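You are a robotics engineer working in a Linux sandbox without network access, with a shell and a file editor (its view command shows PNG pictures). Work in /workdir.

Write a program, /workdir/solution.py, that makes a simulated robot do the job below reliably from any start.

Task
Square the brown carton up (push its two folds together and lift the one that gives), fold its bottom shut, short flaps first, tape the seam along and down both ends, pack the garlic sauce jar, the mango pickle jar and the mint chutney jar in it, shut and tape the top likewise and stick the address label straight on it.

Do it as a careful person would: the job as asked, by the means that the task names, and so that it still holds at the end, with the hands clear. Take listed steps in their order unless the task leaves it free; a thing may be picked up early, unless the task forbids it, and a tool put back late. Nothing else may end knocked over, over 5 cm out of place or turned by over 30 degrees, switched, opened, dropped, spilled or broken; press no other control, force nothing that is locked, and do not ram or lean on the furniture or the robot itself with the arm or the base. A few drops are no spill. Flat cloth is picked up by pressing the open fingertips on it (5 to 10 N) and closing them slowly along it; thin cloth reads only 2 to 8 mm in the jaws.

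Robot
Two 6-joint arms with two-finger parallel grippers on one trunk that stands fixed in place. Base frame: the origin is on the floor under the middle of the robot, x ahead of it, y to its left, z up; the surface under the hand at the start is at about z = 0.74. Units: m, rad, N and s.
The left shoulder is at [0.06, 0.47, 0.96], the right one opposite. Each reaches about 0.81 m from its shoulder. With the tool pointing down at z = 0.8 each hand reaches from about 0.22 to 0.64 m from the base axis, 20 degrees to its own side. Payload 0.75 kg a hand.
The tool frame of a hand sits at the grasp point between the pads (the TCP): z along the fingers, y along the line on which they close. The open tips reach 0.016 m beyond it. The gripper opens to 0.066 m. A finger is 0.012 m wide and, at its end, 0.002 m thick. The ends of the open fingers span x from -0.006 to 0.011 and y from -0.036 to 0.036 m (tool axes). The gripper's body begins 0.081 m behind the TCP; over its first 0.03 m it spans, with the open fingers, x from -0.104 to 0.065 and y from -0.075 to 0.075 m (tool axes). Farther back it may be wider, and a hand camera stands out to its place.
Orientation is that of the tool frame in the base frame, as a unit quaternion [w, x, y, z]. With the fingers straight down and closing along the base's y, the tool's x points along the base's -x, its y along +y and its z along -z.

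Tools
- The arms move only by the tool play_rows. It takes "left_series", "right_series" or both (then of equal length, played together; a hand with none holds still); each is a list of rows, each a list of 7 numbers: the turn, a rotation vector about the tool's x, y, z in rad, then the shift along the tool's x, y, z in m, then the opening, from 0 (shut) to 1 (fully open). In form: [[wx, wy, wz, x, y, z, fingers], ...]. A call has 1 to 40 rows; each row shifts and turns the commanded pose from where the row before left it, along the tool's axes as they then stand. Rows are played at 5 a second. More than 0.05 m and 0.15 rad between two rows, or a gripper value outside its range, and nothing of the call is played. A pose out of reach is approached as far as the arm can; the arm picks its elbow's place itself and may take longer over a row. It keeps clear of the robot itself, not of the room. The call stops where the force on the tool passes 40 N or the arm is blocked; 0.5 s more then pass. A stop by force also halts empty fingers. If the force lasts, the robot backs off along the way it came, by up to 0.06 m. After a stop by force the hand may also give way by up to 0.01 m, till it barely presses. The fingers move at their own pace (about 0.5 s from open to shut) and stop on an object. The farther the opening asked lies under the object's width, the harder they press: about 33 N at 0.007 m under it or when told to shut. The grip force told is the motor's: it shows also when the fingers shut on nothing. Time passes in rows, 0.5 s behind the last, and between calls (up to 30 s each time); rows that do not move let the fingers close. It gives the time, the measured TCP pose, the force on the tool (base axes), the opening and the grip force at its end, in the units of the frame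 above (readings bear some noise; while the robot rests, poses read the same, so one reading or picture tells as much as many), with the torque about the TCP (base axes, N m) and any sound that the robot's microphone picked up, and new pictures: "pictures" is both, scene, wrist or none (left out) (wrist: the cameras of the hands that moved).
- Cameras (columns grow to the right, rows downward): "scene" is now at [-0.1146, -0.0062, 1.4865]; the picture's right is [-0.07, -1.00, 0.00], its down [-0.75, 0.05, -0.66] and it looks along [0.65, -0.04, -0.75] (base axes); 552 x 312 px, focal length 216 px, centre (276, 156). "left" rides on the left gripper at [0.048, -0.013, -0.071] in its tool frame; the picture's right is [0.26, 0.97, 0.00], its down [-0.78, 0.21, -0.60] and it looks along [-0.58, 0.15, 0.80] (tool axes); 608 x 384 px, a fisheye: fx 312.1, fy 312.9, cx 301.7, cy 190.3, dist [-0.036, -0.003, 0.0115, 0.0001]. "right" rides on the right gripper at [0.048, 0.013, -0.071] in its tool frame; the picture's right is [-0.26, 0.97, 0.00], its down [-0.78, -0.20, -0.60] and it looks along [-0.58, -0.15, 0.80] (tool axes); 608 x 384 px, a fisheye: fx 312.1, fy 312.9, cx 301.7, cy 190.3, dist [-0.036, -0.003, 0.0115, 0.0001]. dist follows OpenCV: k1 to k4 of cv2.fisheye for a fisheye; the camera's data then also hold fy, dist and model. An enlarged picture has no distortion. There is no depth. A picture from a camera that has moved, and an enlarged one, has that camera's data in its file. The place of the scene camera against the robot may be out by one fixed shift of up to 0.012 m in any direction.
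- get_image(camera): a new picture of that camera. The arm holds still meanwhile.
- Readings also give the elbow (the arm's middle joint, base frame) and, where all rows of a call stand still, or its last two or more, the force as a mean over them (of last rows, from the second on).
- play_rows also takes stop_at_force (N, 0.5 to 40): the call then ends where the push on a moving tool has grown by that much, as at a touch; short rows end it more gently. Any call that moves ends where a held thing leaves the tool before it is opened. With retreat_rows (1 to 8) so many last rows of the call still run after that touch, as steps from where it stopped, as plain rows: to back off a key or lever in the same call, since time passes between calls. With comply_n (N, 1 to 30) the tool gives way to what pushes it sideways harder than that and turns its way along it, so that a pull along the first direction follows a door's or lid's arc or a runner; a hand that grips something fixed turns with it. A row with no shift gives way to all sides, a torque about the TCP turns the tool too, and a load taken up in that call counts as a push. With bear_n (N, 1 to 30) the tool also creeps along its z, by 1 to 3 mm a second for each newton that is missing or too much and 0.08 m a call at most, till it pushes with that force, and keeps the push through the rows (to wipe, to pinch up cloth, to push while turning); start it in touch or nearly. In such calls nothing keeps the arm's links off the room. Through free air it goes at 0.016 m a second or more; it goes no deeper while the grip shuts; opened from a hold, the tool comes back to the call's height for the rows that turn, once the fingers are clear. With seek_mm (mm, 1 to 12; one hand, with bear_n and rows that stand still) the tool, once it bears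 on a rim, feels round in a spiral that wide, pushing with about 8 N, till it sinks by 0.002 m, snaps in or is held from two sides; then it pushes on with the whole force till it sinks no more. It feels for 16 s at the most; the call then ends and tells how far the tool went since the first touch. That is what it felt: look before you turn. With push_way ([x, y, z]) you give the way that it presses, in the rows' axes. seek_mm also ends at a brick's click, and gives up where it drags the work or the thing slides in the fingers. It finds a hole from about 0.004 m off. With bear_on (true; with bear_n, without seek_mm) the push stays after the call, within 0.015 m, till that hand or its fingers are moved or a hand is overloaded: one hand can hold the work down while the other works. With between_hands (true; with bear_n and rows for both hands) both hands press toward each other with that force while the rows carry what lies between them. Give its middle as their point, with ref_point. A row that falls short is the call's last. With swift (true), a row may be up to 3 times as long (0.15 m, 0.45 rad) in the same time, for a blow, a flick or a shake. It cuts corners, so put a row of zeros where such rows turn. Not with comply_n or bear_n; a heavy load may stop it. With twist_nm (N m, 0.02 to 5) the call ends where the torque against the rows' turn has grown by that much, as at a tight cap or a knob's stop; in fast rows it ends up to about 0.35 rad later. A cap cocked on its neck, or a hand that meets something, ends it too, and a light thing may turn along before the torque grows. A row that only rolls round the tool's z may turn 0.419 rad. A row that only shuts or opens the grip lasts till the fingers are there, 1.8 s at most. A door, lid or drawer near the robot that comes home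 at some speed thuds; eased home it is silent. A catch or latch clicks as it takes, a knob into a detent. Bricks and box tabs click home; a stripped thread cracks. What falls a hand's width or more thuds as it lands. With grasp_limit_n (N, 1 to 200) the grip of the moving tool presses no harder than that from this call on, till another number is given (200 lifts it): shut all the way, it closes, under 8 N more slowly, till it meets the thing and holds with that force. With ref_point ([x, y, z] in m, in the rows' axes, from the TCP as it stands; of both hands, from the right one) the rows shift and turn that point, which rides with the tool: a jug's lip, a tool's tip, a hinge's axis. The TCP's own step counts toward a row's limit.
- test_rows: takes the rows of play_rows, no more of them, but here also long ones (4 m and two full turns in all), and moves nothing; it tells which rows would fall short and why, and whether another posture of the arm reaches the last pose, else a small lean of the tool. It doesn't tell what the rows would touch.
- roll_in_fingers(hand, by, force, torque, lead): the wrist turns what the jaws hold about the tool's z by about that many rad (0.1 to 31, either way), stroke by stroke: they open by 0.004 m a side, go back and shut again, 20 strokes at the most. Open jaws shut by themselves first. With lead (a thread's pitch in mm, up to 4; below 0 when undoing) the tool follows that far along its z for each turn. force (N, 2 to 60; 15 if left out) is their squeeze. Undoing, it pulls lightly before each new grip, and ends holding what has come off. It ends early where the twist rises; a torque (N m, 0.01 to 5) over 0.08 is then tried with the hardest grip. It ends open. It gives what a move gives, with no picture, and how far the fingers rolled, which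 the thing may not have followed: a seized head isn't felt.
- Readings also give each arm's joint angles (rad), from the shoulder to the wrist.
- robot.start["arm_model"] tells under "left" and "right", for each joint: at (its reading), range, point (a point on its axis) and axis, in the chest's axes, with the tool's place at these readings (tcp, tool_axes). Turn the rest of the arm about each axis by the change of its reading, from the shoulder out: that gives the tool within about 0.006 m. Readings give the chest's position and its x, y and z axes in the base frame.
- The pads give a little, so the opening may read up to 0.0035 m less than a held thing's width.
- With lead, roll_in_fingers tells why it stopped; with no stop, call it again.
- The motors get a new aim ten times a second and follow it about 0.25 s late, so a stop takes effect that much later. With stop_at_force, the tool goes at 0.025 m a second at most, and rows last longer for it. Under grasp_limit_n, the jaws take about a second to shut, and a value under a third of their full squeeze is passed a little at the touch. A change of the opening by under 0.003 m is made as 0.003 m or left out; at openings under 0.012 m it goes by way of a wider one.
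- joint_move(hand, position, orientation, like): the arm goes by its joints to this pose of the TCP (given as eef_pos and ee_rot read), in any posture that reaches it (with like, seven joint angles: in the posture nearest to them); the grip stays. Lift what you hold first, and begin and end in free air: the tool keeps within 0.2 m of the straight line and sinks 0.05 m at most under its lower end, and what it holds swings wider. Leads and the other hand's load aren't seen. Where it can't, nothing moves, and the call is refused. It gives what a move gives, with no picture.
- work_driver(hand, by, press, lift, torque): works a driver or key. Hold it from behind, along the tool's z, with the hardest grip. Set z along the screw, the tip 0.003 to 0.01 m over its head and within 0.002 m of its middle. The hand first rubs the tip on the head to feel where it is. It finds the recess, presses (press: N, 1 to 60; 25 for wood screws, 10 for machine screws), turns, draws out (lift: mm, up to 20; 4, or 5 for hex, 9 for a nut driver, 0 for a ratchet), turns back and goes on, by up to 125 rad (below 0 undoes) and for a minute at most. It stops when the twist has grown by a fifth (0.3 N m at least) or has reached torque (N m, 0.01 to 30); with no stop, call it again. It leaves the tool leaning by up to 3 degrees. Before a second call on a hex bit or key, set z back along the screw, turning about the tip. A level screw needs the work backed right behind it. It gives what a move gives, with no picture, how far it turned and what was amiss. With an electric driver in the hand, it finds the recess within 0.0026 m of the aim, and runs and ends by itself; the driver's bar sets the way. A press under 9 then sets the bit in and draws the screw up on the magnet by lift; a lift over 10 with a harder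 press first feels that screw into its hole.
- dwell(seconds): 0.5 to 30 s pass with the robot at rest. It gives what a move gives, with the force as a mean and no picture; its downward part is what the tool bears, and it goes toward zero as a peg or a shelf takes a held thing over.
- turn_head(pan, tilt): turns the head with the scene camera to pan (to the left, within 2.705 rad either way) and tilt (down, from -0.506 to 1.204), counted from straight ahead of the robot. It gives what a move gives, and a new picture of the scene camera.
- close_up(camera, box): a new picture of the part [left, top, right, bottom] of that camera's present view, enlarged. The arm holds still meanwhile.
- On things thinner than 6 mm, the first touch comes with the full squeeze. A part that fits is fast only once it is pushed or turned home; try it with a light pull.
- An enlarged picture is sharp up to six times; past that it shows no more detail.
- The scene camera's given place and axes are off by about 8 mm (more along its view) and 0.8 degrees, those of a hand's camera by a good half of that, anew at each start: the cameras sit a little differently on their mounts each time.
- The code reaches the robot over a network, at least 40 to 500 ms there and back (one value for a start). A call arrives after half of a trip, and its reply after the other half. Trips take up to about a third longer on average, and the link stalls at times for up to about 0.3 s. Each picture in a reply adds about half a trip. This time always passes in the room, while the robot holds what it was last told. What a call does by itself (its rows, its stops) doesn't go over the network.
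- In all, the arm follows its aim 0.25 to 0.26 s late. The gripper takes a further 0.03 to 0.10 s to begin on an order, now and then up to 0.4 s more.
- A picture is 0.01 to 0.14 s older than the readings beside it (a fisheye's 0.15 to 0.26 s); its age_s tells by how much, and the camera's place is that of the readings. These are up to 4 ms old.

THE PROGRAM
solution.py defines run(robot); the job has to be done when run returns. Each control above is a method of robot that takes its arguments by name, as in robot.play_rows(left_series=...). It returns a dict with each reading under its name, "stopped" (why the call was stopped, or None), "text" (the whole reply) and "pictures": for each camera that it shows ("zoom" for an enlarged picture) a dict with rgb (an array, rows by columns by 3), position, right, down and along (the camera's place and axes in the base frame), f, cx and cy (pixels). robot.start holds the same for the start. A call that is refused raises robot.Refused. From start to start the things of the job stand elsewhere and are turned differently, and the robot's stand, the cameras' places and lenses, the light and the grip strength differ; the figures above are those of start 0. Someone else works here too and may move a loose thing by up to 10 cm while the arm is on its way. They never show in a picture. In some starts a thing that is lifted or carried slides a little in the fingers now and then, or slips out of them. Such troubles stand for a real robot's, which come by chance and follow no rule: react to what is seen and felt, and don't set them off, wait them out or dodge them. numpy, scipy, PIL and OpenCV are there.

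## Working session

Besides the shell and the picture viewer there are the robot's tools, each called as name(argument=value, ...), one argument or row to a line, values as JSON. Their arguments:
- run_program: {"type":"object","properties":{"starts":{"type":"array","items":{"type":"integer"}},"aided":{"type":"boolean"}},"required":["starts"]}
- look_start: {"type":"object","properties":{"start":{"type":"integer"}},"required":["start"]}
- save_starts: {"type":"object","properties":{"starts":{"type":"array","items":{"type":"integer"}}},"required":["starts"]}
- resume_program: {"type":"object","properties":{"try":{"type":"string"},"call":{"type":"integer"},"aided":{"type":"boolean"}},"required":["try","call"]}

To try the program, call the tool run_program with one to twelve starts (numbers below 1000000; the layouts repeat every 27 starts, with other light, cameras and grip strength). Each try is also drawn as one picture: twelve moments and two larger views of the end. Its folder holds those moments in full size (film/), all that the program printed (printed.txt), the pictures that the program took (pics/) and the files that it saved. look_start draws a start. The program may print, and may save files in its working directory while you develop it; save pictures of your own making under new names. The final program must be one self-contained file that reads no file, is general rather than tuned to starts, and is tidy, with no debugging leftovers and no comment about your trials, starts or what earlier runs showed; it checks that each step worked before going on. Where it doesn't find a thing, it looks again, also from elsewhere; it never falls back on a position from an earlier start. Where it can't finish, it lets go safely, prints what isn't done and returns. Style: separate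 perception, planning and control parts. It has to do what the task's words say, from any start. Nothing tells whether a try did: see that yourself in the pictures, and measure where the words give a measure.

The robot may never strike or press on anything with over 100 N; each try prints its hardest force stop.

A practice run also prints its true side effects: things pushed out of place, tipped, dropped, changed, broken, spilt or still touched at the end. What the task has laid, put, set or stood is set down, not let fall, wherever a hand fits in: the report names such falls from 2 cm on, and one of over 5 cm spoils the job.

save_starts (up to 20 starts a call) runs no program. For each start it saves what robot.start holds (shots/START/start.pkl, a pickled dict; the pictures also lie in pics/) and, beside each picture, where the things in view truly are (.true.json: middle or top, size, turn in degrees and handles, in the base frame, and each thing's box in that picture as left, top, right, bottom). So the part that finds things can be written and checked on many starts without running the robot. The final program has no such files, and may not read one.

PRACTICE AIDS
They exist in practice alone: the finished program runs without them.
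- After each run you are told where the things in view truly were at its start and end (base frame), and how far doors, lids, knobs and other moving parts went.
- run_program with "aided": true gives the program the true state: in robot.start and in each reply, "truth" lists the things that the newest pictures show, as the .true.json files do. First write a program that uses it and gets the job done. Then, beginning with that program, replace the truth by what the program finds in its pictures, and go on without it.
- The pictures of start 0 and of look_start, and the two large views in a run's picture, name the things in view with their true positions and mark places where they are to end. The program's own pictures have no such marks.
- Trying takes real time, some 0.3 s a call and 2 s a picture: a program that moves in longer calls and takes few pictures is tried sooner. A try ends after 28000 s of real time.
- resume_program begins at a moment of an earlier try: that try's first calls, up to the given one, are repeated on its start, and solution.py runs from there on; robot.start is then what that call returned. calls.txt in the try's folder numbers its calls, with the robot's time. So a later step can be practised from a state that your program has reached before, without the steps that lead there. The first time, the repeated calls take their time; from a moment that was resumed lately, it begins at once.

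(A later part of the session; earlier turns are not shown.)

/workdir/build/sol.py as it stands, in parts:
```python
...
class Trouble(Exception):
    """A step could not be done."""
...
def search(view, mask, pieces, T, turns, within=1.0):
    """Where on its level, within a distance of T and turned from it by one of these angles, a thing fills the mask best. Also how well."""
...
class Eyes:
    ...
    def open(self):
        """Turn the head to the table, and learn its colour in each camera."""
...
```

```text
start 294: the program ran to its end; ended at 842 s after 484 calls; force stops 0; side effects: none; picture: runs/093_start294/film.png
truly, at the start (base frame, m): brown carton middle [0.434, -0.082, 0.742], turned -69.0 degrees; garlic sauce jar middle [0.329, 0.315, 0.782], turned -98.0 degrees; brown carton inside top [0.392, -0.097, 0.813], turned -69.0 degrees; mango pickle jar middle [0.317, 0.236, 0.782], turned -98.0 degrees; mint chutney jar middle [0.306, 0.157, 0.782], turned -98.0 degrees; address label middle [0.534, 0.242, 0.815], turned -108.0 degrees; brown carton left bottom flap middle [0.344, -0.078, 0.748], turned to 0.0 degrees (shut 90.0, open 0.0); brown carton left wall middle [0.421, -0.049, 0.748], turned to 2.0 degrees (shut 90.0, open 0.0); brown carton front bottom flap middle [0.353, -0.112, 0.742], turned to 0.0 degrees (shut 90.0, open 0.0); brown carton left top flap middle [0.498, -0.02, 0.748], turned to 0.0 degrees (shut 90.0, open 0.0); brown carton front top flap middle [0.514, -0.051, 0.742], turned to 0.0 degrees (shut 90.0, open 0.0); brown carton back bottom flap middle [0.402, -0.243, 0.751], turned to 0.0 degrees (shut 90.0, open 0.0); brown carton back wall middle [0.483, -0.212, 0.751], turned to 178.0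 degrees (shut 90.0, open 0.0); brown carton back top flap middle [0.564, -0.182, 0.751], turned to 0.0 degrees (shut 90.0, open 0.0); preserves board middle [0.317, 0.236, 0.744], turned -98.0 degrees; label feeder middle [0.565, 0.232, 0.777], turned -108.0 degrees
truly, at the end (base frame, m): brown carton middle [0.475, -0.153, 0.792], turned -74.0 degrees; garlic sauce jar middle [0.329, 0.315, 0.782], turned -98.0 degrees; mango pickle jar middle [0.456, -0.205, 0.78], turned 39.0 degrees; address label middle [0.534, 0.242, 0.815], turned -108.0 degrees; brown carton right top flap middle [0.436, -0.276, 0.875], turned to -0.0 degrees (shut 90.0, open 0.0); brown carton back top flap middle [0.338, -0.194, 0.879], turned to 1.1 degrees (shut 90.0, open 0.0); brown carton right wall middle [0.436, -0.276, 0.792], turned to 89.7 degrees (shut 90.0, open 0.0); brown carton back wall middle [0.338, -0.194, 0.792], turned to 90.3 degrees (shut 90.0, open 0.0); red tape gun middle [0.439, -0.41, 0.769], turned -14.0 degrees; preserves board middle [0.317, 0.236, 0.744], turned -98.0 degrees; brown carton front top flap middle [0.475, -0.154, 0.879], turned to 0.5 degrees (shut 90.0, open 0.0); brown carton right bottom flap middle [0.426, -0.242, 0.745], turned to 89.8 degrees (shut 90.0, open 0.0); brown carton left top flap middle [0.377, -0.071, 0.875], turned to 0.0 degrees (shut 90.0, open 0.0)
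truly, parts that move: brown carton left bottom flap turns from 90 (shut) to 0 (open) degrees: 0 at the start, 0 to 90 on the way, 89.8 at the end; brown carton left wall turns from 90 (shut) to 0 (open) degrees: 2 at the start, 2 to 135 on the way, 89.7 at the end; brown carton front bottom flap turns from 90 (shut) to 0 (open) degrees: 0 at the start, 0 to 90.4 on the way, 90.1 at the end; brown carton left top flap turns from 90 (shut) to 0 (open) degrees: 0 at the start, 0 to 0 on the way, 0 at the end; brown carton front top flap turns from 90 (shut) to 0 (open) degrees: 0 at the start, -1.3 to 1.2 on the way, 0.5 at the end; brown carton back bottom flap turns from 90 (shut) to 0 (open) degrees: 0 at the start, -0.7 to 90.3 on the way, 90.1 at the end; brown carton back wall turns from 90 (shut) to 0 (open) degrees: 178 at the start, 45 to 178 on the way, 90.3 at the end; brown carton back top flap turns from 90 (shut) to 0 (open) degrees: 0 at the start, -2.1 to 1.1 on the way, 1.1 at the end
11:16:46 [405] Trouble in packing the jars: a thing does not stay where it is seen
[422] Trouble in packing the jars: a thing does not stay where it is seen
[443] Trouble in packing the jars: a thing does not stay where it is seen
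[462] Trouble in packing the jars: a thing does not stay where it is seen
[480] Trouble in packing the jars: a thing does not stay where it is seen
[484] Not done: packing the jars, folding the top shut, taping the top, sticking the label on
steps 0:141 1:235 2:340 3:519 4:564 5:836 cpu 39 11:41:02

start 295: the program ran to its end; ended at 1161 s after 679 calls; force stops 1, the hardest at 40 N; side effects: none; picture: runs/093_start295/film.png
truly, at the start (base frame, m): brown carton middle [0.438, -0.071, 0.742], turned -93.0 degrees; garlic sauce jar middle [0.345, 0.298, 0.782], turned -52.0 degrees; brown carton inside top [0.394, -0.069, 0.813], turned -93.0 degrees; mango pickle jar middle [0.394, 0.235, 0.782], turned -52.0 degrees; mint chutney jar middle [0.443, 0.172, 0.782], turned -52.0 degrees; address label middle [0.594, 0.259, 0.815], turned -104.0 degrees; brown carton left bottom flap middle [0.357, -0.032, 0.748], turned to 0.0 degrees (shut 90.0, open 0.0); brown carton front bottom flap middle [0.352, -0.067, 0.742], turned to 0.0 degrees (shut 90.0, open 0.0); brown carton left wall middle [0.44, -0.036, 0.748], turned to 2.0 degrees (shut 90.0, open 0.0); brown carton back bottom flap middle [0.345, -0.207, 0.751], turned to 0.0 degrees (shut 90.0, open 0.0); preserves board middle [0.394, 0.235, 0.744], turned -52.0 degrees; brown carton back wall middle [0.431, -0.211, 0.751], turned to 178.0 degrees (shut 90.0, open 0.0); brown carton left top flap middle [0.522, -0.04, 0.748], turned to 0.0 degrees (shut 90.0, open 0.0); brown carton front top flap middle [0.524, -0.075, 0.742], turned to 0.0 degrees (shut 90.0, open 0.0); brown carton back top flap middle [0.518, -0.215, 0.751], turned to 0.0 degrees (shut 90.0, open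 0.0); label feeder middle [0.626, 0.251, 0.777], turned -104.0 degrees
truly, at the end (base frame, m): brown carton middle [0.433, -0.086, 0.792], turned -44.0 degrees; garlic sauce jar middle [0.371, -0.077, 0.78], turned 20.0 degrees; brown carton inside top [0.383, -0.138, 0.748], turned -44.0 degrees; address label middle [0.411, -0.111, 0.845], turned -133.0 degrees; striped tea towel middle [0.016, 0.68, 0.987], its own corners [[0.157, 0.687, 0.862], [-0.118, 0.693, 0.861], [-0.118, 0.671, 0.87], [0.155, 0.675, 0.869]], 6% lying open; brown carton back top flap middle [0.359, -0.164, 0.843], turned to 89.8 degrees (shut 90.0, open 0.0); brown carton back wall middle [0.334, -0.19, 0.792], turned to 90.2 degrees (shut 90.0, open 0.0); brown carton right top flap middle [0.435, -0.187, 0.839], turned to 89.9 degrees (shut 90.0, open 0.0); red tape gun middle [0.468, -0.439, 0.769], turned 9.0 degrees; preserves board middle [0.393, 0.234, 0.744], turned -52.0 degrees; brown carton right wall middle [0.461, -0.212, 0.792], turned to 89.8 degrees (shut 90.0, open 0.0); brown carton left top flap middle [0.332, -0.089, 0.839], turned to 89.9 degrees (shut 90.0, open 0.0); brown carton front top flap middle [0.408, -0.112, 0.843], turned to 90.2 degrees (shut 90.0, open 0.0)
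truly, parts that move: brown carton left bottom flap turns from 90 (shut) to 0 (open) degrees: 0 at the start, 0 to 90 on the way, 89.7 at the end; brown carton front bottom flap turns from 90 (shut) to 0 (open) degrees: 0 at the start, 0 to 90.4 on the way, 90 at the end; brown carton left wall turns from 90 (shut) to 0 (open) degrees: 2 at the start, 2 to 135 on the way, 89.8 at the end; brown carton back bottom flap turns from 90 (shut) to 0 (open) degrees: 0 at the start, -1.4 to 90.3 on the way, 90 at the end; brown carton back wall turns from 90 (shut) to 0 (open) degrees: 178 at the start, 45 to 178 on the way, 90.2 at the end; brown carton left top flap turns from 90 (shut) to 0 (open) degrees: 0 at the start, 0 to 90 on the way, 89.9 at the end; brown carton front top flap turns from 90 (shut) to 0 (open) degrees: 0 at the start, -0.3 to 90.3 on the way, 90.2 at the end; brown carton back top flap turns from 90 (shut) to 0 (open) degrees: 0 at the start, -2.8 to 90.3 on the way, 89.8 at the end
11:16:08 [264] Trouble in turning the carton over: stopped in row 24 (left hand): the force on the tool passed its limit at 4
[535] Trouble in taping the top: the gun's roller does not run as it should
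[679] The carton is packed, taped and labelled.
steps 0:125 1:202 2:300 3:461 4:533 5:746 6:837 7:1089 8:1161 cpu 56 11:52:53

start 272: the program ran to its end; ended at 889 s after 457 calls; force stops 0; side effects: none; picture: runs/093_start272/film.png
truly, at the start (base frame, m): garlic sauce jar middle [0.422, 0.124, 0.782], turned 80.0 degrees; brown carton inside top [0.453, -0.123, 0.813], turned -84.0 degrees; mango pickle jar middle [0.435, 0.202, 0.782], turned 80.0 degrees; mint chutney jar middle [0.449, 0.281, 0.782], turned 80.0 degrees; address label middle [0.618, 0.12, 0.815], turned -68.0 degrees; brown carton left bottom flap middle [0.412, -0.092, 0.748], turned to 0.0 degrees (shut 90.0, open 0.0); brown carton front bottom flap middle [0.412, -0.127, 0.742], turned to 0.0 degrees (shut 90.0, open 0.0); brown carton back bottom flap middle [0.426, -0.266, 0.751], turned to 0.0 degrees (shut 90.0, open 0.0); brown carton left wall middle [0.494, -0.083, 0.748], turned to 2.0 degrees (shut 90.0, open 0.0); brown carton back wall middle [0.512, -0.257, 0.751], turned to 178.0 degrees (shut 90.0, open 0.0); preserves board middle [0.435, 0.202, 0.744], turned 80.0 degrees; brown carton left top flap middle [0.576, -0.075, 0.748], turned to 0.0 degrees (shut 90.0, open 0.0); brown carton front top flap middle [0.584, -0.11, 0.742], turned to 0.0 degrees (shut 90.0, open 0.0); brown carton back top flap middle [0.598, -0.249, 0.751], turned to 0.0 degrees (shut 90.0, open 0.0); label feeder middle [0.649, 0.132, 0.777], turned -68.0 degrees
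truly, at the end (base frame, m): brown carton middle [0.326, -0.18, 0.861], turned -50.0 degrees; garlic sauce jar middle [0.422, 0.124, 0.782], turned 80.0 degrees; brown carton inside top [0.381, -0.134, 0.906], turned -50.0 degrees; mango pickle jar middle [0.435, 0.202, 0.782], turned 80.0 degrees; mint chutney jar middle [0.449, 0.281, 0.782], turned 80.0 degrees; address label middle [0.618, 0.12, 0.815], turned -68.0 degrees; striped tea towel middle [0.066, 0.63, 0.987], its own corners [[0.207, 0.637, 0.862], [-0.068, 0.643, 0.861], [-0.068, 0.621, 0.87], [0.206, 0.625, 0.869]], 6% lying open; brown carton front bottom flap middle [0.353, -0.157, 0.912], turned to 89.7 degrees (shut 90.0, open 0.0); brown carton right bottom flap middle [0.427, -0.188, 0.908], turned to 90.0 degrees (shut 90.0, open 0.0); brown carton right wall middle [0.45, -0.215, 0.861], turned to 89.9 degrees (shut 90.0, open 0.0); brown carton back bottom flap middle [0.408, -0.111, 0.912], turned to 90.3 degrees (shut 90.0, open 0.0); brown carton left bottom flap middle [0.335, -0.08, 0.908], turned to 90.0 degrees (shut 90.0, open 0.0); brown carton front top flap middle [0.326, -0.18, 0.775], turned to 1.3 degrees (shut 90.0, open 0.0); brown carton right top flap middle [0.45, -0.216, 0.779], turned to -0.0 degrees (shut 90.0, open 0.0); brown carton left wall middle [0.312, -0.052, 0.861], turned to 89.9 degrees (shut 90.0, open 0.0); red tape gun middle [0.523, -0.505, 0.769], turned 19.0 degrees
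truly, parts that move: brown carton left bottom flap turns from 90 (shut) to 0 (open) degrees: 0 at the start, 0 to 90 on the way, 90 at the end; brown carton front bottom flap turns from 90 (shut) to 0 (open) degrees: 0 at the start, 0 to 90.3 on the way, 89.7 at the end; brown carton back bottom flap turns from 90 (shut) to 0 (open) degrees: 0 at the start, -0.3 to 90.4 on the way, 90.3 at the end; brown carton left wall turns from 90 (shut) to 0 (open) degrees: 2 at the start, 2 to 135 on the way, 89.9 at the end; brown carton back wall turns from 90 (shut) to 0 (open) degrees: 178 at the start, 45 to 178 on the way, 90.1 at the end; brown carton left top flap turns from 90 (shut) to 0 (open) degrees: 0 at the start, 0 to 0.3 on the way, 0.3 at the end; brown carton front top flap turns from 90 (shut) to 0 (open) degrees: 0 at the start, 0 to 2.3 on the way, 1.3 at the end; brown carton back top flap turns from 90 (shut) to 0 (open) degrees: 0 at the start, -2.2 to 1.6 on the way, 0.4 at the end
11:16:09 [222] Trouble in taping the bottom: the gun's roller does not run as it should
[271] Trouble in taping the bottom: the gun's roller does not run as it should
[301] Trouble in taping the bottom: the tape gun has slipped out of the right hand
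[431] Trouble in taping the bottom: there is no place for the carton where the hands can work on it
[436] Trouble in taping the bottom: there is no place for the carton where the hands can work on it
[457] Not done: taping the bottom, turning the carton over, packing the jars, folding the top shut, taping the top, 
steps 0:147 1:232 2:354 3:819 cpu 80 11:42:52

start 276: the program ran to its end; ended at 1339 s after 646 calls; force stops 0; side effects: none; picture: runs/093_start276/film.png
truly, at the start (base frame, m): brown carton middle [0.399, -0.104, 0.742], turned -76.0 degrees; garlic sauce jar middle [0.351, 0.33, 0.782], turned -75.0 degrees; brown carton inside top [0.356, -0.115, 0.813], turned -76.0 degrees; mango pickle jar middle [0.372, 0.253, 0.782], turned -75.0 degrees; mint chutney jar middle [0.393, 0.176, 0.782], turned -75.0 degrees; address label middle [0.532, 0.211, 0.815], turned -80.0 degrees; brown carton left bottom flap middle [0.311, -0.09, 0.748], turned to 0.0 degrees (shut 90.0, open 0.0); brown carton left wall middle [0.391, -0.07, 0.748], turned to 2.0 degrees (shut 90.0, open 0.0); brown carton front bottom flap middle [0.315, -0.125, 0.742], turned to 0.0 degrees (shut 90.0, open 0.0); brown carton left top flap middle [0.471, -0.051, 0.748], turned to 0.0 degrees (shut 90.0, open 0.0); brown carton front top flap middle [0.483, -0.084, 0.742], turned to 0.0 degrees (shut 90.0, open 0.0); brown carton back bottom flap middle [0.348, -0.261, 0.751], turned to 0.0 degrees (shut 90.0, open 0.0); brown carton back wall middle [0.432, -0.24, 0.751], turned to 178.0 degrees (shut 90.0, open 0.0); brown carton back top flap middle [0.516, -0.22, 0.751], turned to 0.0 degrees (shut 90.0, open 0.0); preserves board middle [0.372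, 0.253, 0.744], turned -75.0 degrees; label feeder middle [0.565, 0.217, 0.777], turned -80.0 degrees
truly, at the end (base frame, m): brown carton middle [0.43, -0.08, 0.792], turned -44.0 degrees; garlic sauce jar middle [0.368, -0.069, 0.78], turned 40.0 degrees; address label middle [0.404, -0.105, 0.845], turned -133.0 degrees; striped tea towel middle [-0.034, 0.63, 0.987], its own corners [[0.107, 0.637, 0.862], [-0.168, 0.643, 0.861], [-0.168, 0.621, 0.87], [0.105, 0.625, 0.869]], 6% lying open; brown carton back top flap middle [0.356, -0.159, 0.843], turned to 89.9 degrees (shut 90.0, open 0.0); brown carton back wall middle [0.331, -0.184, 0.792], turned to 90.3 degrees (shut 90.0, open 0.0); red tape gun middle [0.443, -0.496, 0.769], turned 12.0 degrees; brown carton right top flap middle [0.432, -0.182, 0.839], turned to 89.9 degrees (shut 90.0, open 0.0); preserves board middle [0.373, 0.252, 0.744], turned -75.0 degrees; brown carton right wall middle [0.458, -0.206, 0.792], turned to 89.7 degrees (shut 90.0, open 0.0); brown carton left top flap middle [0.33, -0.083, 0.839], turned to 89.9 degrees (shut 90.0, open 0.0); brown carton front top flap middle [0.406, -0.106, 0.843], turned to 90.2 degrees (shut 90.0, open 0.0)
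truly, parts that move: brown carton left bottom flap turns from 90 (shut) to 0 (open) degrees: 0 at the start, 0 to 99 on the way, 89.7 at the end; brown carton left wall turns from 90 (shut) to 0 (open) degrees: 2 at the start, 2 to 135 on the way, 89.7 at the end; brown carton front bottom flap turns from 90 (shut) to 0 (open) degrees: 0 at the start, 0 to 90.3 on the way, 90 at the end; brown carton left top flap turns from 90 (shut) to 0 (open) degrees: 0 at the start, 0 to 90 on the way, 89.9 at the end; brown carton front top flap turns from 90 (shut) to 0 (open) degrees: 0 at the start, -0.8 to 90.3 on the way, 90.2 at the end; brown carton back bottom flap turns from 90 (shut) to 0 (open) degrees: 0 at the start, -0.9 to 90.3 on the way, 90 at the end; brown carton back wall turns from 90 (shut) to 0 (open) degrees: 178 at the start, 45 to 178 on the way, 90.3 at the end; brown carton back top flap turns from 90 (shut) to 0 (open) degrees: 0 at the start, -1.4 to 90.3 on the way, 89.9 at the end
11:16:49 [646] The carton is packed, taped and labelled.
steps 0:152 1:221 2:331 3:516 4:568 5:802 6:912 7:1265 8:1338 cpu 53 11:59:34

start 278: the program ran to its end; ended at 1228 s after 667 calls; force stops 0; side effects: none; picture: runs/093_start278/film.png
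truly, at the start (base frame, m): brown carton middle [0.453, -0.021, 0.742], turned -78.0 degrees; garlic sauce jar middle [0.312, 0.176, 0.782], turned 76.0 degrees; brown carton inside top [0.409, -0.03, 0.813], turned -78.0 degrees; mango pickle jar middle [0.331, 0.254, 0.782], turned 76.0 degrees; mint chutney jar middle [0.35, 0.331, 0.782], turned 76.0 degrees; address label middle [0.515, 0.35, 0.815], turned -123.0 degrees; brown carton left bottom flap middle [0.365, -0.004, 0.748], turned to 0.0 degrees (shut 90.0, open 0.0); label feeder middle [0.542, 0.332, 0.777], turned -123.0 degrees; brown carton front bottom flap middle [0.368, -0.039, 0.742], turned to 0.0 degrees (shut 90.0, open 0.0); brown carton left wall middle [0.446, 0.013, 0.748], turned to 2.0 degrees (shut 90.0, open 0.0); brown carton left top flap middle [0.526, 0.03, 0.748], turned to 0.0 degrees (shut 90.0, open 0.0); brown carton back bottom flap middle [0.397, -0.176, 0.751], turned to 0.0 degrees (shut 90.0, open 0.0); brown carton front top flap middle [0.537, -0.003, 0.742], turned to 0.0 degrees (shut 90.0, open 0.0); preserves board middle [0.331, 0.254, 0.744], turned 76.0 degrees; brown carton back wall middle [0.482, -0.158, 0.751], turned to 178.0 degrees (shut 90.0, open 0.0); red napkin middle [0.578, 0.576, 0.755], its own corners [[0.609, 0.61, 0.741], [0.659, 0.56, 0.741], [0.622, 0.498, 0.741], [0.486, 0.652, 0.741]], 32% lying open
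truly, at the end (base frame, m): brown carton middle [0.331, -0.173, 0.861], turned -43.0 degrees; garlic sauce jar middle [0.312, 0.176, 0.782], turned 76.0 degrees; brown carton inside top [0.38, -0.121, 0.906], turned -43.0 degrees; mango pickle jar middle [0.331, 0.254, 0.782], turned 76.0 degrees; mint chutney jar middle [0.35, 0.331, 0.782], turned 76.0 degrees; address label middle [0.515, 0.35, 0.815], turned -123.0 degrees; brown carton front bottom flap middle [0.355, -0.147, 0.912], turned to 90.3 degrees (shut 90.0, open 0.0); brown carton right bottom flap middle [0.432, -0.169, 0.908], turned to 89.9 degrees (shut 90.0, open 0.0); brown carton right wall middle [0.458, -0.194, 0.861], turned to 89.7 degrees (shut 90.0, open 0.0); preserves board middle [0.331, 0.254, 0.744], turned 76.0 degrees; red tape gun middle [0.445, -0.345, 0.769], turned 5.0 degrees; brown carton left bottom flap middle [0.328, -0.073, 0.908], turned to 89.9 degrees (shut 90.0, open 0.0); brown carton back bottom flap middle [0.405, -0.095, 0.912], turned to 90.3 degrees (shut 90.0, open 0.0); brown carton front top flap middle [0.33, -0.174, 0.775], turned to -1.1 degrees (shut 90.0, open 0.0); brown carton right top flap middle [0.458, -0.194, 0.779], turned to -0.0 degrees (shut 90.0, open 0.0); label feeder middle [0.542, 0.332, 0.777], turned -123.0 degrees
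truly, parts that move: brown carton left bottom flap turns from 90 (shut) to 0 (open) degrees: 0 at the start, 0 to 90 on the way, 89.9 at the end; brown carton front bottom flap turns from 90 (shut) to 0 (open) degrees: 0 at the start, 0 to 90.4 on the way, 90.3 at the end; brown carton left wall turns from 90 (shut) to 0 (open) degrees: 2 at the start, 2 to 135 on the way, 89.7 at the end; brown carton left top flap turns from 90 (shut) to 0 (open) degrees: 0 at the start, 0 to 0.2 on the way, 0.1 at the end; brown carton back bottom flap turns from 90 (shut) to 0 (open) degrees: 0 at the start, 0 to 90.3 on the way, 90.3 at the end; brown carton front top flap turns from 90 (shut) to 0 (open) degrees: 0 at the start, -1.7 to 1.7 on the way, -1.1 at the end; brown carton back wall turns from 90 (shut) to 0 (open) degrees: 178 at the start, 45 to 178 on the way, 90.3 at the end; brown carton right bottom flap turns from 90 (shut) to 0 (open) degrees: -0 at the start, -0 to 90 on the way, 89.9 at the end
11:16:12 [457] Trouble in taping the bottom: the tape has not stuck all along
[496] Trouble in taping the bottom: the gun's roller does not run as it should
[544] Trouble in taping the bottom: the gun's roller does not run as it should
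[591] Trouble in taping the bottom: the gun's roller does not run as it should
[638] Trouble in taping the bottom: the gun's roller does not run as it should
[667] Not done: taping the bottom, turning the carton over, packing the jars, folding the top shut, taping the top, 
steps 0:151 1:235 2:346 3:1169 cpu 49 11:57:23

start 285: the program ran to its end; ended at 1357 s after 757 calls; force stops 0; side effects: none; picture: runs/093_start285/film.png
truly, at the start (base frame, m): brown carton middle [0.435, 0.023, 0.742], turned -96.0 degrees; garlic sauce jar middle [0.333, 0.354, 0.782], turned -96.0 degrees; brown carton inside top [0.391, 0.027, 0.813], turned -96.0 degrees; mango pickle jar middle [0.324, 0.275, 0.782], turned -96.0 degrees; mint chutney jar middle [0.315, 0.195, 0.782], turned -96.0 degrees; address label middle [0.464, 0.284, 0.815], turned -90.0 degrees; brown carton left bottom flap middle [0.357, 0.066, 0.748], turned to 0.0 degrees (shut 90.0, open 0.0); brown carton front bottom flap middle [0.349, 0.032, 0.742], turned to 0.0 degrees (shut 90.0, open 0.0); brown carton back bottom flap middle [0.334, -0.107, 0.751], turned to 0.0 degrees (shut 90.0, open 0.0); label feeder middle [0.497, 0.285, 0.777], turned -90.0 degrees; preserves board middle [0.324, 0.275, 0.744], turned -96.0 degrees; brown carton left wall middle [0.439, 0.057, 0.748], turned to 2.0 degrees (shut 90.0, open 0.0); brown carton back wall middle [0.42, -0.116, 0.751], turned to 178.0 degrees (shut 90.0, open 0.0); brown carton left top flap middle [0.521, 0.049, 0.748], turned to 0.0 degrees (shut 90.0, open 0.0); brown carton front top flap middle [0.521, 0.013, 0.742], turned to 0.0 degrees (shut 90.0, open 0.0); brown carton back top flap middle [0.506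, -0.126, 0.751], turned to 0.0 degrees (shut 90.0, open 0.0)
truly, at the end (base frame, m): brown carton middle [0.429, -0.083, 0.792], turned -45.0 degrees; garlic sauce jar middle [0.369, -0.074, 0.78], turned 78.0 degrees; address label middle [0.404, -0.106, 0.845], turned -135.0 degrees; brown carton back top flap middle [0.352, -0.158, 0.843], turned to 89.8 degrees (shut 90.0, open 0.0); preserves board middle [0.324, 0.275, 0.744], turned -96.0 degrees; brown carton back wall middle [0.327, -0.184, 0.792], turned to 89.9 degrees (shut 90.0, open 0.0); brown carton right top flap middle [0.428, -0.183, 0.839], turned to 89.9 degrees (shut 90.0, open 0.0); red tape gun middle [0.423, -0.31, 0.769], turned 15.0 degrees; brown carton right wall middle [0.453, -0.209, 0.792], turned to 90.2 degrees (shut 90.0, open 0.0); label feeder middle [0.497, 0.285, 0.777], turned -90.0 degrees; brown carton left top flap middle [0.328, -0.083, 0.839], turned to 89.9 degrees (shut 90.0, open 0.0); brown carton front top flap middle [0.404, -0.108, 0.843], turned to 90.2 degrees (shut 90.0, open 0.0); striped tea towel middle [-0.034, 0.73, 0.987], its own corners [[0.107, 0.737, 0.862], [-0.168, 0.743, 0.861], [-0.168, 0.721, 0.87], [0.106, 0.725, 0.869]], 6% lying open
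truly, parts that move: brown carton left bottom flap turns from 90 (shut) to 0 (open) degrees: 0 at the start, 0 to 90 on the way, 89.7 at the end; brown carton front bottom flap turns from 90 (shut) to 0 (open) degrees: 0 at the start, 0 to 90.3 on the way, 90 at the end; brown carton back bottom flap turns from 90 (shut) to 0 (open) degrees: 0 at the start, 0 to 90.3 on the way, 90 at the end; brown carton left wall turns from 90 (shut) to 0 (open) degrees: 2 at the start, 2 to 135 on the way, 90.1 at the end; brown carton back wall turns from 90 (shut) to 0 (open) degrees: 178 at the start, 45 to 178 on the way, 89.9 at the end; brown carton left top flap turns from 90 (shut) to 0 (open) degrees: 0 at the start, 0 to 90 on the way, 89.9 at the end; brown carton front top flap turns from 90 (shut) to 0 (open) degrees: 0 at the start, -1.5 to 90.3 on the way, 90.2 at the end; brown carton back top flap turns from 90 (shut) to 0 (open) degrees: 0 at the start, -1.7 to 90.3 on the way, 89.8 at the end
11:16:48 [757] The carton is packed, taped and labelled.
steps 0:125 1:243 2:350 3:515 4:562 5:801 6:926 7:1300 8:1357 cpu 75 12:00:44

start 286: the program ran to its end; ended at 1468 s after 809 calls; force stops 0; side effects: none; picture: runs/093_start286/film.png
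truly, at the start (base frame, m): brown carton middle [0.429, -0.054, 0.742], turned -112.0 degrees; garlic sauce jar middle [0.403, 0.251, 0.782], turned 137.0 degrees; brown carton inside top [0.387, -0.037, 0.813], turned -112.0 degrees; mango pickle jar middle [0.345, 0.305, 0.782], turned 137.0 degrees; mint chutney jar middle [0.286, 0.36, 0.782], turned 137.0 degrees; address label middle [0.527, 0.186, 0.815], turned -99.0 degrees; brown carton left bottom flap middle [0.366, 0.01, 0.748], turned to 0.0 degrees (shut 90.0, open 0.0); brown carton front bottom flap middle [0.349, -0.021, 0.742], turned to 0.0 degrees (shut 90.0, open 0.0); brown carton back bottom flap middle [0.295, -0.15, 0.751], turned to 0.0 degrees (shut 90.0, open 0.0); preserves board middle [0.345, 0.305, 0.744], turned 137.0 degrees; brown carton left wall middle [0.442, -0.021, 0.748], turned to 2.0 degrees (shut 90.0, open 0.0); red napkin middle [0.578, 0.476, 0.755], its own corners [[0.609, 0.51, 0.741], [0.659, 0.46, 0.741], [0.622, 0.398, 0.741], [0.486, 0.552, 0.741]], 32% lying open; brown carton back wall middle [0.375, -0.183, 0.751], turned to 178.0 degrees (shut 90.0, open 0.0); brown carton left top flap middle [0.518, -0.053, 0.748], turned to 0.0 degrees (shut 90.0, open 0.0); brown carton front top flap middle [0.508, -0.087, 0.742], turned to 0.0 degrees (shut 90.0, open 0.0); label feeder middle [0.559, 0.181, 0.777], turned -99.0 degrees
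truly, at the end (base frame, m): brown carton middle [0.433, -0.084, 0.792], turned -44.0 degrees; mint chutney jar middle [0.369, -0.076, 0.78], turned -15.0 degrees; address label middle [0.41, -0.113, 0.845], turned -133.0 degrees; preserves board middle [0.345, 0.305, 0.744], turned 137.0 degrees; brown carton back top flap middle [0.359, -0.163, 0.843], turned to 89.9 degrees (shut 90.0, open 0.0); brown carton back wall middle [0.334, -0.188, 0.792], turned to 90.2 degrees (shut 90.0, open 0.0); red tape gun middle [0.44, -0.388, 0.769], turned 2.0 degrees; brown carton right top flap middle [0.435, -0.186, 0.839], turned to 89.9 degrees (shut 90.0, open 0.0); striped tea towel middle [-0.034, 0.68, 0.987], its own corners [[0.107, 0.687, 0.862], [-0.168, 0.693, 0.861], [-0.168, 0.671, 0.87], [0.106, 0.675, 0.869]], 6% lying open; brown carton right wall middle [0.46, -0.211, 0.792], turned to 89.8 degrees (shut 90.0, open 0.0); brown carton left top flap middle [0.332, -0.087, 0.839], turned to 89.9 degrees (shut 90.0, open 0.0); brown carton front top flap middle [0.408, -0.11, 0.843], turned to 90.2 degrees (shut 90.0, open 0.0)
truly, parts that move: brown carton left bottom flap turns from 90 (shut) to 0 (open) degrees: 0 at the start, 0 to 90 on the way, 89.7 at the end; brown carton front bottom flap turns from 90 (shut) to 0 (open) degrees: 0 at the start, 0 to 90.3 on the way, 90 at the end; brown carton back bottom flap turns from 90 (shut) to 0 (open) degrees: 0 at the start, -0.3 to 90.3 on the way, 90 at the end; brown carton left wall turns from 90 (shut) to 0 (open) degrees: 2 at the start, 2 to 135 on the way, 89.8 at the end; brown carton back wall turns from 90 (shut) to 0 (open) degrees: 178 at the start, 45 to 178 on the way, 90.2 at the end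; brown carton left top flap turns from 90 (shut) to 0 (open) degrees: 0 at the start, 0 to 90 on the way, 89.9 at the end; brown carton front top flap turns from 90 (shut) to 0 (open) degrees: 0 at the start, -1.1 to 90.3 on the way, 90.2 at the end; brown carton back top flap turns from 90 (shut) to 0 (open) degrees: 0 at the start, -3.5 to 90.3 on the way, 89.9 at the end
11:15:35 [239] Trouble in taping the bottom: the gun's roller does not run as it should
[289] Trouble in taping the bottom: the gun's roller does not run as it should
[765] Trouble in sticking the label on: the left hand has missed the label
[809] The carton is packed, taped and labelled.
steps 0:135 1:265 2:373 3:856 4:901 5:1125 6:1224 7:1384 8:1468 cpu 71 12:03:39

start 288: the program ran to its end; ended at 1345 s after 645 calls; force stops 0; side effects: none; picture: runs/093_start288/film.png
truly, at the start (base frame, m): brown carton middle [0.459, -0.13, 0.742], turned -109.0 degrees; garlic sauce jar middle [0.478, 0.107, 0.782], turned -176.0 degrees; brown carton inside top [0.416, -0.116, 0.813], turned -109.0 degrees; mango pickle jar middle [0.398, 0.101, 0.782], turned -176.0 degrees; mint chutney jar middle [0.318, 0.095, 0.782], turned -176.0 degrees; address label middle [0.593, 0.193, 0.815], turned -96.0 degrees; preserves board middle [0.398, 0.101, 0.744], turned -176.0 degrees; brown carton back bottom flap middle [0.332, -0.235, 0.751], turned to 0.0 degrees (shut 90.0, open 0.0); label feeder middle [0.626, 0.189, 0.777], turned -96.0 degrees; brown carton front bottom flap middle [0.377, -0.103, 0.742], turned to 0.0 degrees (shut 90.0, open 0.0); brown carton left bottom flap middle [0.392, -0.071, 0.748], turned to 0.0 degrees (shut 90.0, open 0.0); brown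 carton back wall middle [0.414, -0.263, 0.751], turned to 178.0 degrees (shut 90.0, open 0.0); brown carton left wall middle [0.47, -0.097, 0.748], turned to 2.0 degrees (shut 90.0, open 0.0); brown carton back top flap middle [0.496, -0.291, 0.751], turned to 0.0 degrees (shut 90.0, open 0.0); brown carton left top flap middle [0.548, -0.124, 0.748], turned to 0.0 degrees (shut 90.0, open 0.0); brown carton front top flap middle [0.54, -0.158, 0.742], turned to 0.0 degrees (shut 90.0, open 0.0)
truly, at the end (base frame, m): brown carton middle [0.424, -0.091, 0.792], turned -47.0 degrees; garlic sauce jar middle [0.364, -0.079, 0.78], turned -121.0 degrees; mint chutney jar middle [0.344, -0.171, 0.776], turned -11.0 degrees; address label middle [0.397, -0.115, 0.845], turned -136.0 degrees; striped tea towel middle [0.016, 0.63, 0.987], its own corners [[0.157, 0.637, 0.862], [-0.118, 0.643, 0.861], [-0.118, 0.621, 0.87], [0.156, 0.625, 0.869]], 6% lying open; brown carton back top flap middle [0.346, -0.166, 0.843], turned to 89.8 degrees (shut 90.0, open 0.0); brown carton right top flap middle [0.421, -0.193, 0.839], turned to 89.9 degrees (shut 90.0, open 0.0); brown carton back wall middle [0.32, -0.19, 0.792], turned to 90.3 degrees (shut 90.0, open 0.0); red tape gun middle [0.468, -0.468, 0.769], turned -9.0 degrees; brown carton right wall middle [0.445, -0.219, 0.792], turned to 89.7 degrees (shut 90.0, open 0.0); brown carton front top flap middle [0.398, -0.116, 0.843], turned to 90.2 degrees (shut 90.0, open 0.0); brown carton left top flap middle [0.323, -0.089, 0.839], turned to 89.8 degrees (shut 90.0, open 0.0)
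truly, parts that move: brown carton back bottom flap turns from 90 (shut) to 0 (open) degrees: 0 at the start, -0.1 to 90.3 on the way, 90 at the end; brown carton front bottom flap turns from 90 (shut) to 0 (open) degrees: 0 at the start, 0 to 90.4 on the way, 90 at the end; brown carton left bottom flap turns from 90 (shut) to 0 (open) degrees: 0 at the start, 0 to 90 on the way, 89.7 at the end; brown carton back wall turns from 90 (shut) to 0 (open) degrees: 178 at the start, 45 to 178 on the way, 90.3 at the end; brown carton left wall turns from 90 (shut) to 0 (open) degrees: 2 at the start, 2 to 135 on the way, 89.7 at the end; brown carton back top flap turns from 90 (shut) to 0 (open) degrees: 0 at the start, -1.4 to 90.3 on the way, 89.8 at the end; brown carton left top flap turns from 90 (shut) to 0 (open) degrees: 0 at the start, 0 to 90 on the way, 89.8 at the end; brown carton front top flap turns from 90 (shut) to 0 (open) degrees: 0 at the start, -0.1 to 90.3 on the way, 90.2 at the end
11:15:32 [258] Trouble in taping the bottom: the tape gun has slipped out of the right hand
[645] The carton is packed, taped and labelled.
steps 0:160 1:365 2:501 3:721 4:773 5:974 6:1089 7:1278 8:1345 cpu 74 11:57:05

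start 271: the program ran to its end; ended at 1090 s after 612 calls; force stops 0; side effects: none; picture: runs/093_start271/film.png
truly, at the start (base frame, m): brown carton middle [0.475, -0.11, 0.742], turned -97.0 degrees; garlic sauce jar middle [0.437, 0.245, 0.782], turned -115.0 degrees; brown carton inside top [0.431, -0.105, 0.813], turned -97.0 degrees; mango pickle jar middle [0.403, 0.172, 0.782], turned -115.0 degrees; mint chutney jar middle [0.369, 0.1, 0.782], turned -115.0 degrees; address label middle [0.591, 0.178, 0.815], turned -105.0 degrees; brown carton left bottom flap middle [0.397, -0.065, 0.748], turned to 0.0 degrees (shut 90.0, open 0.0); brown carton front bottom flap middle [0.389, -0.1, 0.742], turned to 0.0 degrees (shut 90.0, open 0.0); brown carton back bottom flap middle [0.372, -0.238, 0.751], turned to 0.0 degrees (shut 90.0, open 0.0); brown carton left wall middle [0.479, -0.075, 0.748], turned to 2.0 degrees (shut 90.0, open 0.0); brown carton back wall middle [0.458, -0.249, 0.751], turned to 178.0 degrees (shut 90.0, open 0.0); preserves board middle [0.403, 0.172, 0.744], turned -115.0 degrees; brown carton left top flap middle [0.561, -0.085, 0.748], turned to 0.0 degrees (shut 90.0, open 0.0); brown carton front top flap middle [0.561, -0.121, 0.742], turned to 0.0 degrees (shut 90.0, open 0.0); brown carton back top flap middle [0.544, -0.259, 0.751], turned to 0.0 degrees (shut 90.0, open 0.0); label feeder middle [0.623, 0.169, 0.777], turned -105.0 degrees
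truly, at the end (base frame, m): brown carton middle [0.438, -0.082, 0.792], turned -43.0 degrees; garlic sauce jar middle [0.374, -0.072, 0.78], turned -56.0 degrees; address label middle [0.419, -0.108, 0.845], turned -132.0 degrees; striped tea towel middle [0.016, 0.63, 0.987], its own corners [[0.157, 0.637, 0.862], [-0.118, 0.643, 0.861], [-0.118, 0.621, 0.87], [0.156, 0.625, 0.869]], 6% lying open; brown carton back top flap middle [0.365, -0.161, 0.843], turned to 89.9 degrees (shut 90.0, open 0.0); brown carton back wall middle [0.341, -0.187, 0.792], turned to 90.2 degrees (shut 90.0, open 0.0); brown carton right top flap middle [0.441, -0.183, 0.839], turned to 89.8 degrees (shut 90.0, open 0.0); red tape gun middle [0.466, -0.52, 0.769], turned 18.0 degrees; brown carton right wall middle [0.468, -0.208, 0.792], turned to 89.8 degrees (shut 90.0, open 0.0); brown carton left top flap middle [0.337, -0.086, 0.839], turned to 89.8 degrees (shut 90.0, open 0.0); brown carton front top flap middle [0.414, -0.108, 0.843], turned to 90.2 degrees (shut 90.0, open 0.0); preserves board middle [0.403, 0.172, 0.744], turned -115.0 degrees
truly, parts that move: brown carton left bottom flap turns from 90 (shut) to 0 (open) degrees: 0 at the start, 0 to 90 on the way, 89.7 at the end; brown carton front bottom flap turns from 90 (shut) to 0 (open) degrees: 0 at the start, 0 to 90.3 on the way, 90 at the end; brown carton back bottom flap turns from 90 (shut) to 0 (open) degrees: 0 at the start, 0 to 90.3 on the way, 90 at the end; brown carton left wall turns from 90 (shut) to 0 (open) degrees: 2 at the start, 2 to 135 on the way, 89.8 at the end; brown carton back wall turns from 90 (shut) to 0 (open) degrees: 178 at the start, 45 to 178 on the way, 90.2 at the end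; brown carton left top flap turns from 90 (shut) to 0 (open) degrees: 0 at the start, 0 to 90 on the way, 89.8 at the end; brown carton front top flap turns from 90 (shut) to 0 (open) degrees: 0 at the start, 0 to 90.2 on the way, 90.2 at the end; brown carton back top flap turns from 90 (shut) to 0 (open) degrees: 0 at the start, -3.4 to 90.3 on the way, 89.9 at the end
11:16:47 [612] The carton is packed, taped and labelled.
steps 0:134 1:208 2:310 3:474 4:520 5:746 6:852 7:1024 8:1090 cpu 50 11:50:21
```

```bash
cd /workdir
cat > tmp/s1.py <<'E'
import sys,re,glob,numpy as np
for d in sorted(glob.glob('/workdir/runs/%03d_*'%int(sys.argv[1]))):
    print('==',d.split('start')[1]);cur=None
    def flush():
        global cur
        if cur is None:return
        lat=[r[3] for r in cur['r'] if r[3] is not None]
        s=''
        last=None
        for key,x,rips,l,gap in cur['r']:
            part='U' if key[0]==121 else 'T' if key[1]==14 else 'D'
            if part!=last:s+=' '+part+':'
            last=part;s+=(str(rips) if x==1 else 'abcde'[min(rips,4)])
        g=[r[4] for r in cur['r']]
        print(' ',cur['n'],cur['g'],'lat',(min(lat),max(lat)) if lat else '', 'gap %.1f-%.1f'%(cur['g0']*1e3,max(g+[0])*1e3),s,cur['e']);cur=None
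    g0=0
    for l in open(d+'/log.txt'):
        m=re.search(r'grasp right tape gun gap ([\d.]+)',l)
        if m:g0=float(m[1])
        if '> lay_strip' in l:flush();cur=dict(n=l.split()[0],g='',r=[],e='',g0=g0)
        if cur is None:continue
        m=re.search(r'find_grip .*?beta ([\d.]+).*TRUE .*?beta ([\d.]+)',l)
        if m:cur['g']='b %s/%s'%(m[1],m[2])
        m=re.search(r'roll \((\S+) (\S+)\) x(\S+) rips (\d+) .*gap ([\d.]+)(?: TRUE roller \(\S+ (\S+))?',l)
        if m:cur['r'].append(((int(m[1]),int(m[2])),float(m[3]),int(m[4]),int(m[6]) if m[6] and m[2]=='14' else None,float(m[5])))
        m=re.search(r'PRINT Trouble.*: (.*)',l)
        if m:cur['e']+=' !'+m[1][:30];flush();continue
        m=re.search(r'find_tape (.*)',l)
        if m:cur['e']+=' '+m[1].replace(' ','');flush()
    flush()
E
python3 tmp/s1.py 93
```

```text
== 271
  190 b 35.8/35.1 lat (-6, 1) gap 21.9-22.1  U:1100101 T:0a1121111111 D:100110  [11111111111][111]
  504 b 39.9/39.5 lat (1, 9) gap 22.1-22.4  U:1001001 T:0b1110b111110a D:100101  [11111111111][111]
== 272
  198 b 49.9/49.2 lat  gap 21.8-21.8  U:0000100ba  !the gun's roller does not run 
  246 b 46.3/45.0 lat  gap 21.8-22.1  U:1000000  !the gun's roller does not run 
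  320 b 38.8/37.4 lat (17, 33) gap 22.1-22.8  U:0000000aaaaaaaaaaaa T:0a0a0a0a0a0a0a0a0a0a0a D:000000aaaaaaaaaa  [11100000000][000]
== 276
  178 b 38.8/38.3 lat (-5, 0) gap 21.8-22.1  U:1010101 T:0a1111111111 D:100110  [11111111111][111]
  465 b 38.5/38.1 lat (-16, -3) gap 21.8-22.3  U:1010101 T:0a1120b0a110a0a0a D:100110  [11111111000][111]
  548 b 35.4/34.4 lat (-13, -3) gap 21.8-22.3  U:1001101 T:0a1111111111 D:100011  [11111111111][111]
== 278
  191 b 51.8/51.1 lat (-18, -13) gap 22.0-23.1  U:1001000bababaaaaaaa T:10a0a0a0a0a0a0a0a0a0a D:100100aaaaaaaaaa  [11000000000][111]
  291 b 52.1/51.7 lat (-20, -11) gap 22.0-23.1  U:1001010 T:10a0a0a0a0a0a0a0a0a0a D:100100aaaaaaaaaa  [11000000000][111]
  380 b 52.8/51.9 lat (-18, -11) gap 22.0-22.7  U:1010010 T:10a0a0a0a0a0a0a0a0a0a D:000000aaaaaaaaaa  [11000000000][111]
  471 b 52.6/51.8 lat  gap 22.0-22.7  U:1000000ba  !the gun's roller does not run 
  521 b 52.5/51.6 lat  gap 22.0-23.1  U:1000010baa  !the gun's roller does not run 
  570 b 51.9/51.1 lat  gap 22.0-22.4  U:1001000ba  !the gun's roller does not run 
  615 b 52.4/52.3 lat  gap 22.0-22.4  U:1001000ba  !the gun's roller does not run 
== 285
  220 b 38.4/37.6 lat (-5, 4) gap 21.9-22.1  U:1010011 T:0a1111121111 D:100101  [11111111111][111]
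  540 b 40.6/39.6 lat (-5, 0) gap 22.1-22.2  U:1010100 T:11111111111 D:000000aaaaaaaaac  [11111111111][100]
  645 b 37.7/35.9 lat (-6, 5) gap 21.9-23.4  U:2101010 T:11111111110a D:100010aaaabaaabb  [11111111111][111]
== 286
  216 b 49.2/49.0 lat  gap 21.8-22.2  U:1010000ba  !the gun's roller does not run 
  266 b 49.5/49.1 lat  gap 21.8-22.2  U:1000001aa  !the gun's roller does not run 
  316 b 48.9/48.3 lat (-19, -6) gap 21.8-22.2  U:1010100 T:111111110a0a0a D:100110  [11111111000][111]
  396 b 50.0/49.4 lat (-16, -7) gap 21.8-22.2  U:1001001 T:0a1111111110a D:100110  [11111111111][111]
  696 b 49.7/49.5 lat (-10, -5) gap 21.8-22.2  U:1001101 T:0a1111111111 D:100111  [11111111111][111]
== 288
  278 b 38.6/37.8 lat (1, 8) gap 22.3-22.3  U:1010001 T:0a1121111111 D:100110  [11111111111][111]
  549 b 42.4/40.9 lat (-5, -1) gap 22.1-22.3  U:1010100 T:1110a1111111 D:100110  [11111111111][111]
== 290
  202 b 54.2/53.6 lat (-9, -5) gap 21.9-22.1  U:1000000bababaabaaba T:11111111110a D:100110  [11111111111][111]
  510 b 47.9/47.3 lat  gap 21.9-22.1  U:1000001a  !the gun's roller does not run 
  555 b 37.4/36.4 lat  gap 21.9-22.3  U:2000000ba  !the gun's roller does not run 
  605 b 48.6/48.2 lat  gap 22.1-22.3  U:2000000b  !the gun's roller does not run 
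  653 b 37.7/36.8 lat (-9, -1) gap 21.9-23.0  U:1001010 T:0a1111111111 D:000010baaaaaabab  [11111111111][111]
== 291
  190 b 39.9/39.3 lat  gap 21.8-22.4  U:1000010b  !the gun's roller does not run 
  246 b 42.0/41.5 lat (-7, 1) gap 21.8-22.6  U:1010101 T:0a110b1111110a D:100101  [11111111111][111]
  574 b 38.7/37.9 lat (-8, -1) gap 21.8-22.9  U:1010101 T:0a1111111111 D:100101  [11111111111][111]
== 293
  212 b 40.4/39.3 lat  gap 21.9-22.1  U:1000001a  !the gun's roller does not run 
  260 b 40.0/39.3 lat (-7, -3) gap 21.9-21.9  U:1001102 T:11111111111 D:100101  [11111111111][111]
  550 b 39.6/38.6 lat (-8, -2) gap 21.9-22.1  U:1010101 T:0a1111111111 D:100011  [11111111111][111]
== 294
  207 b 37.9/37.0 lat (-3, 0) gap 21.8-22.0  U:1000001abaabaabaaba T:0a1111111111 D:100101  [11111111111][111]
== 295
  194 b 40.2/39.9 lat (4, 9) gap 21.8-22.1  U:1000101 T:0a1111111111 D:100101  [11111111111][111]
  513 b 41.6/41.5 lat  gap 21.8-22.1  U:1000001a  !the gun's roller does not run 
  561 b 39.5/39.6 lat (0, 2) gap 21.8-22.4  U:1010101 T:0a1111111111 D:000110aaaabaaaba  [11111111111][111]
```

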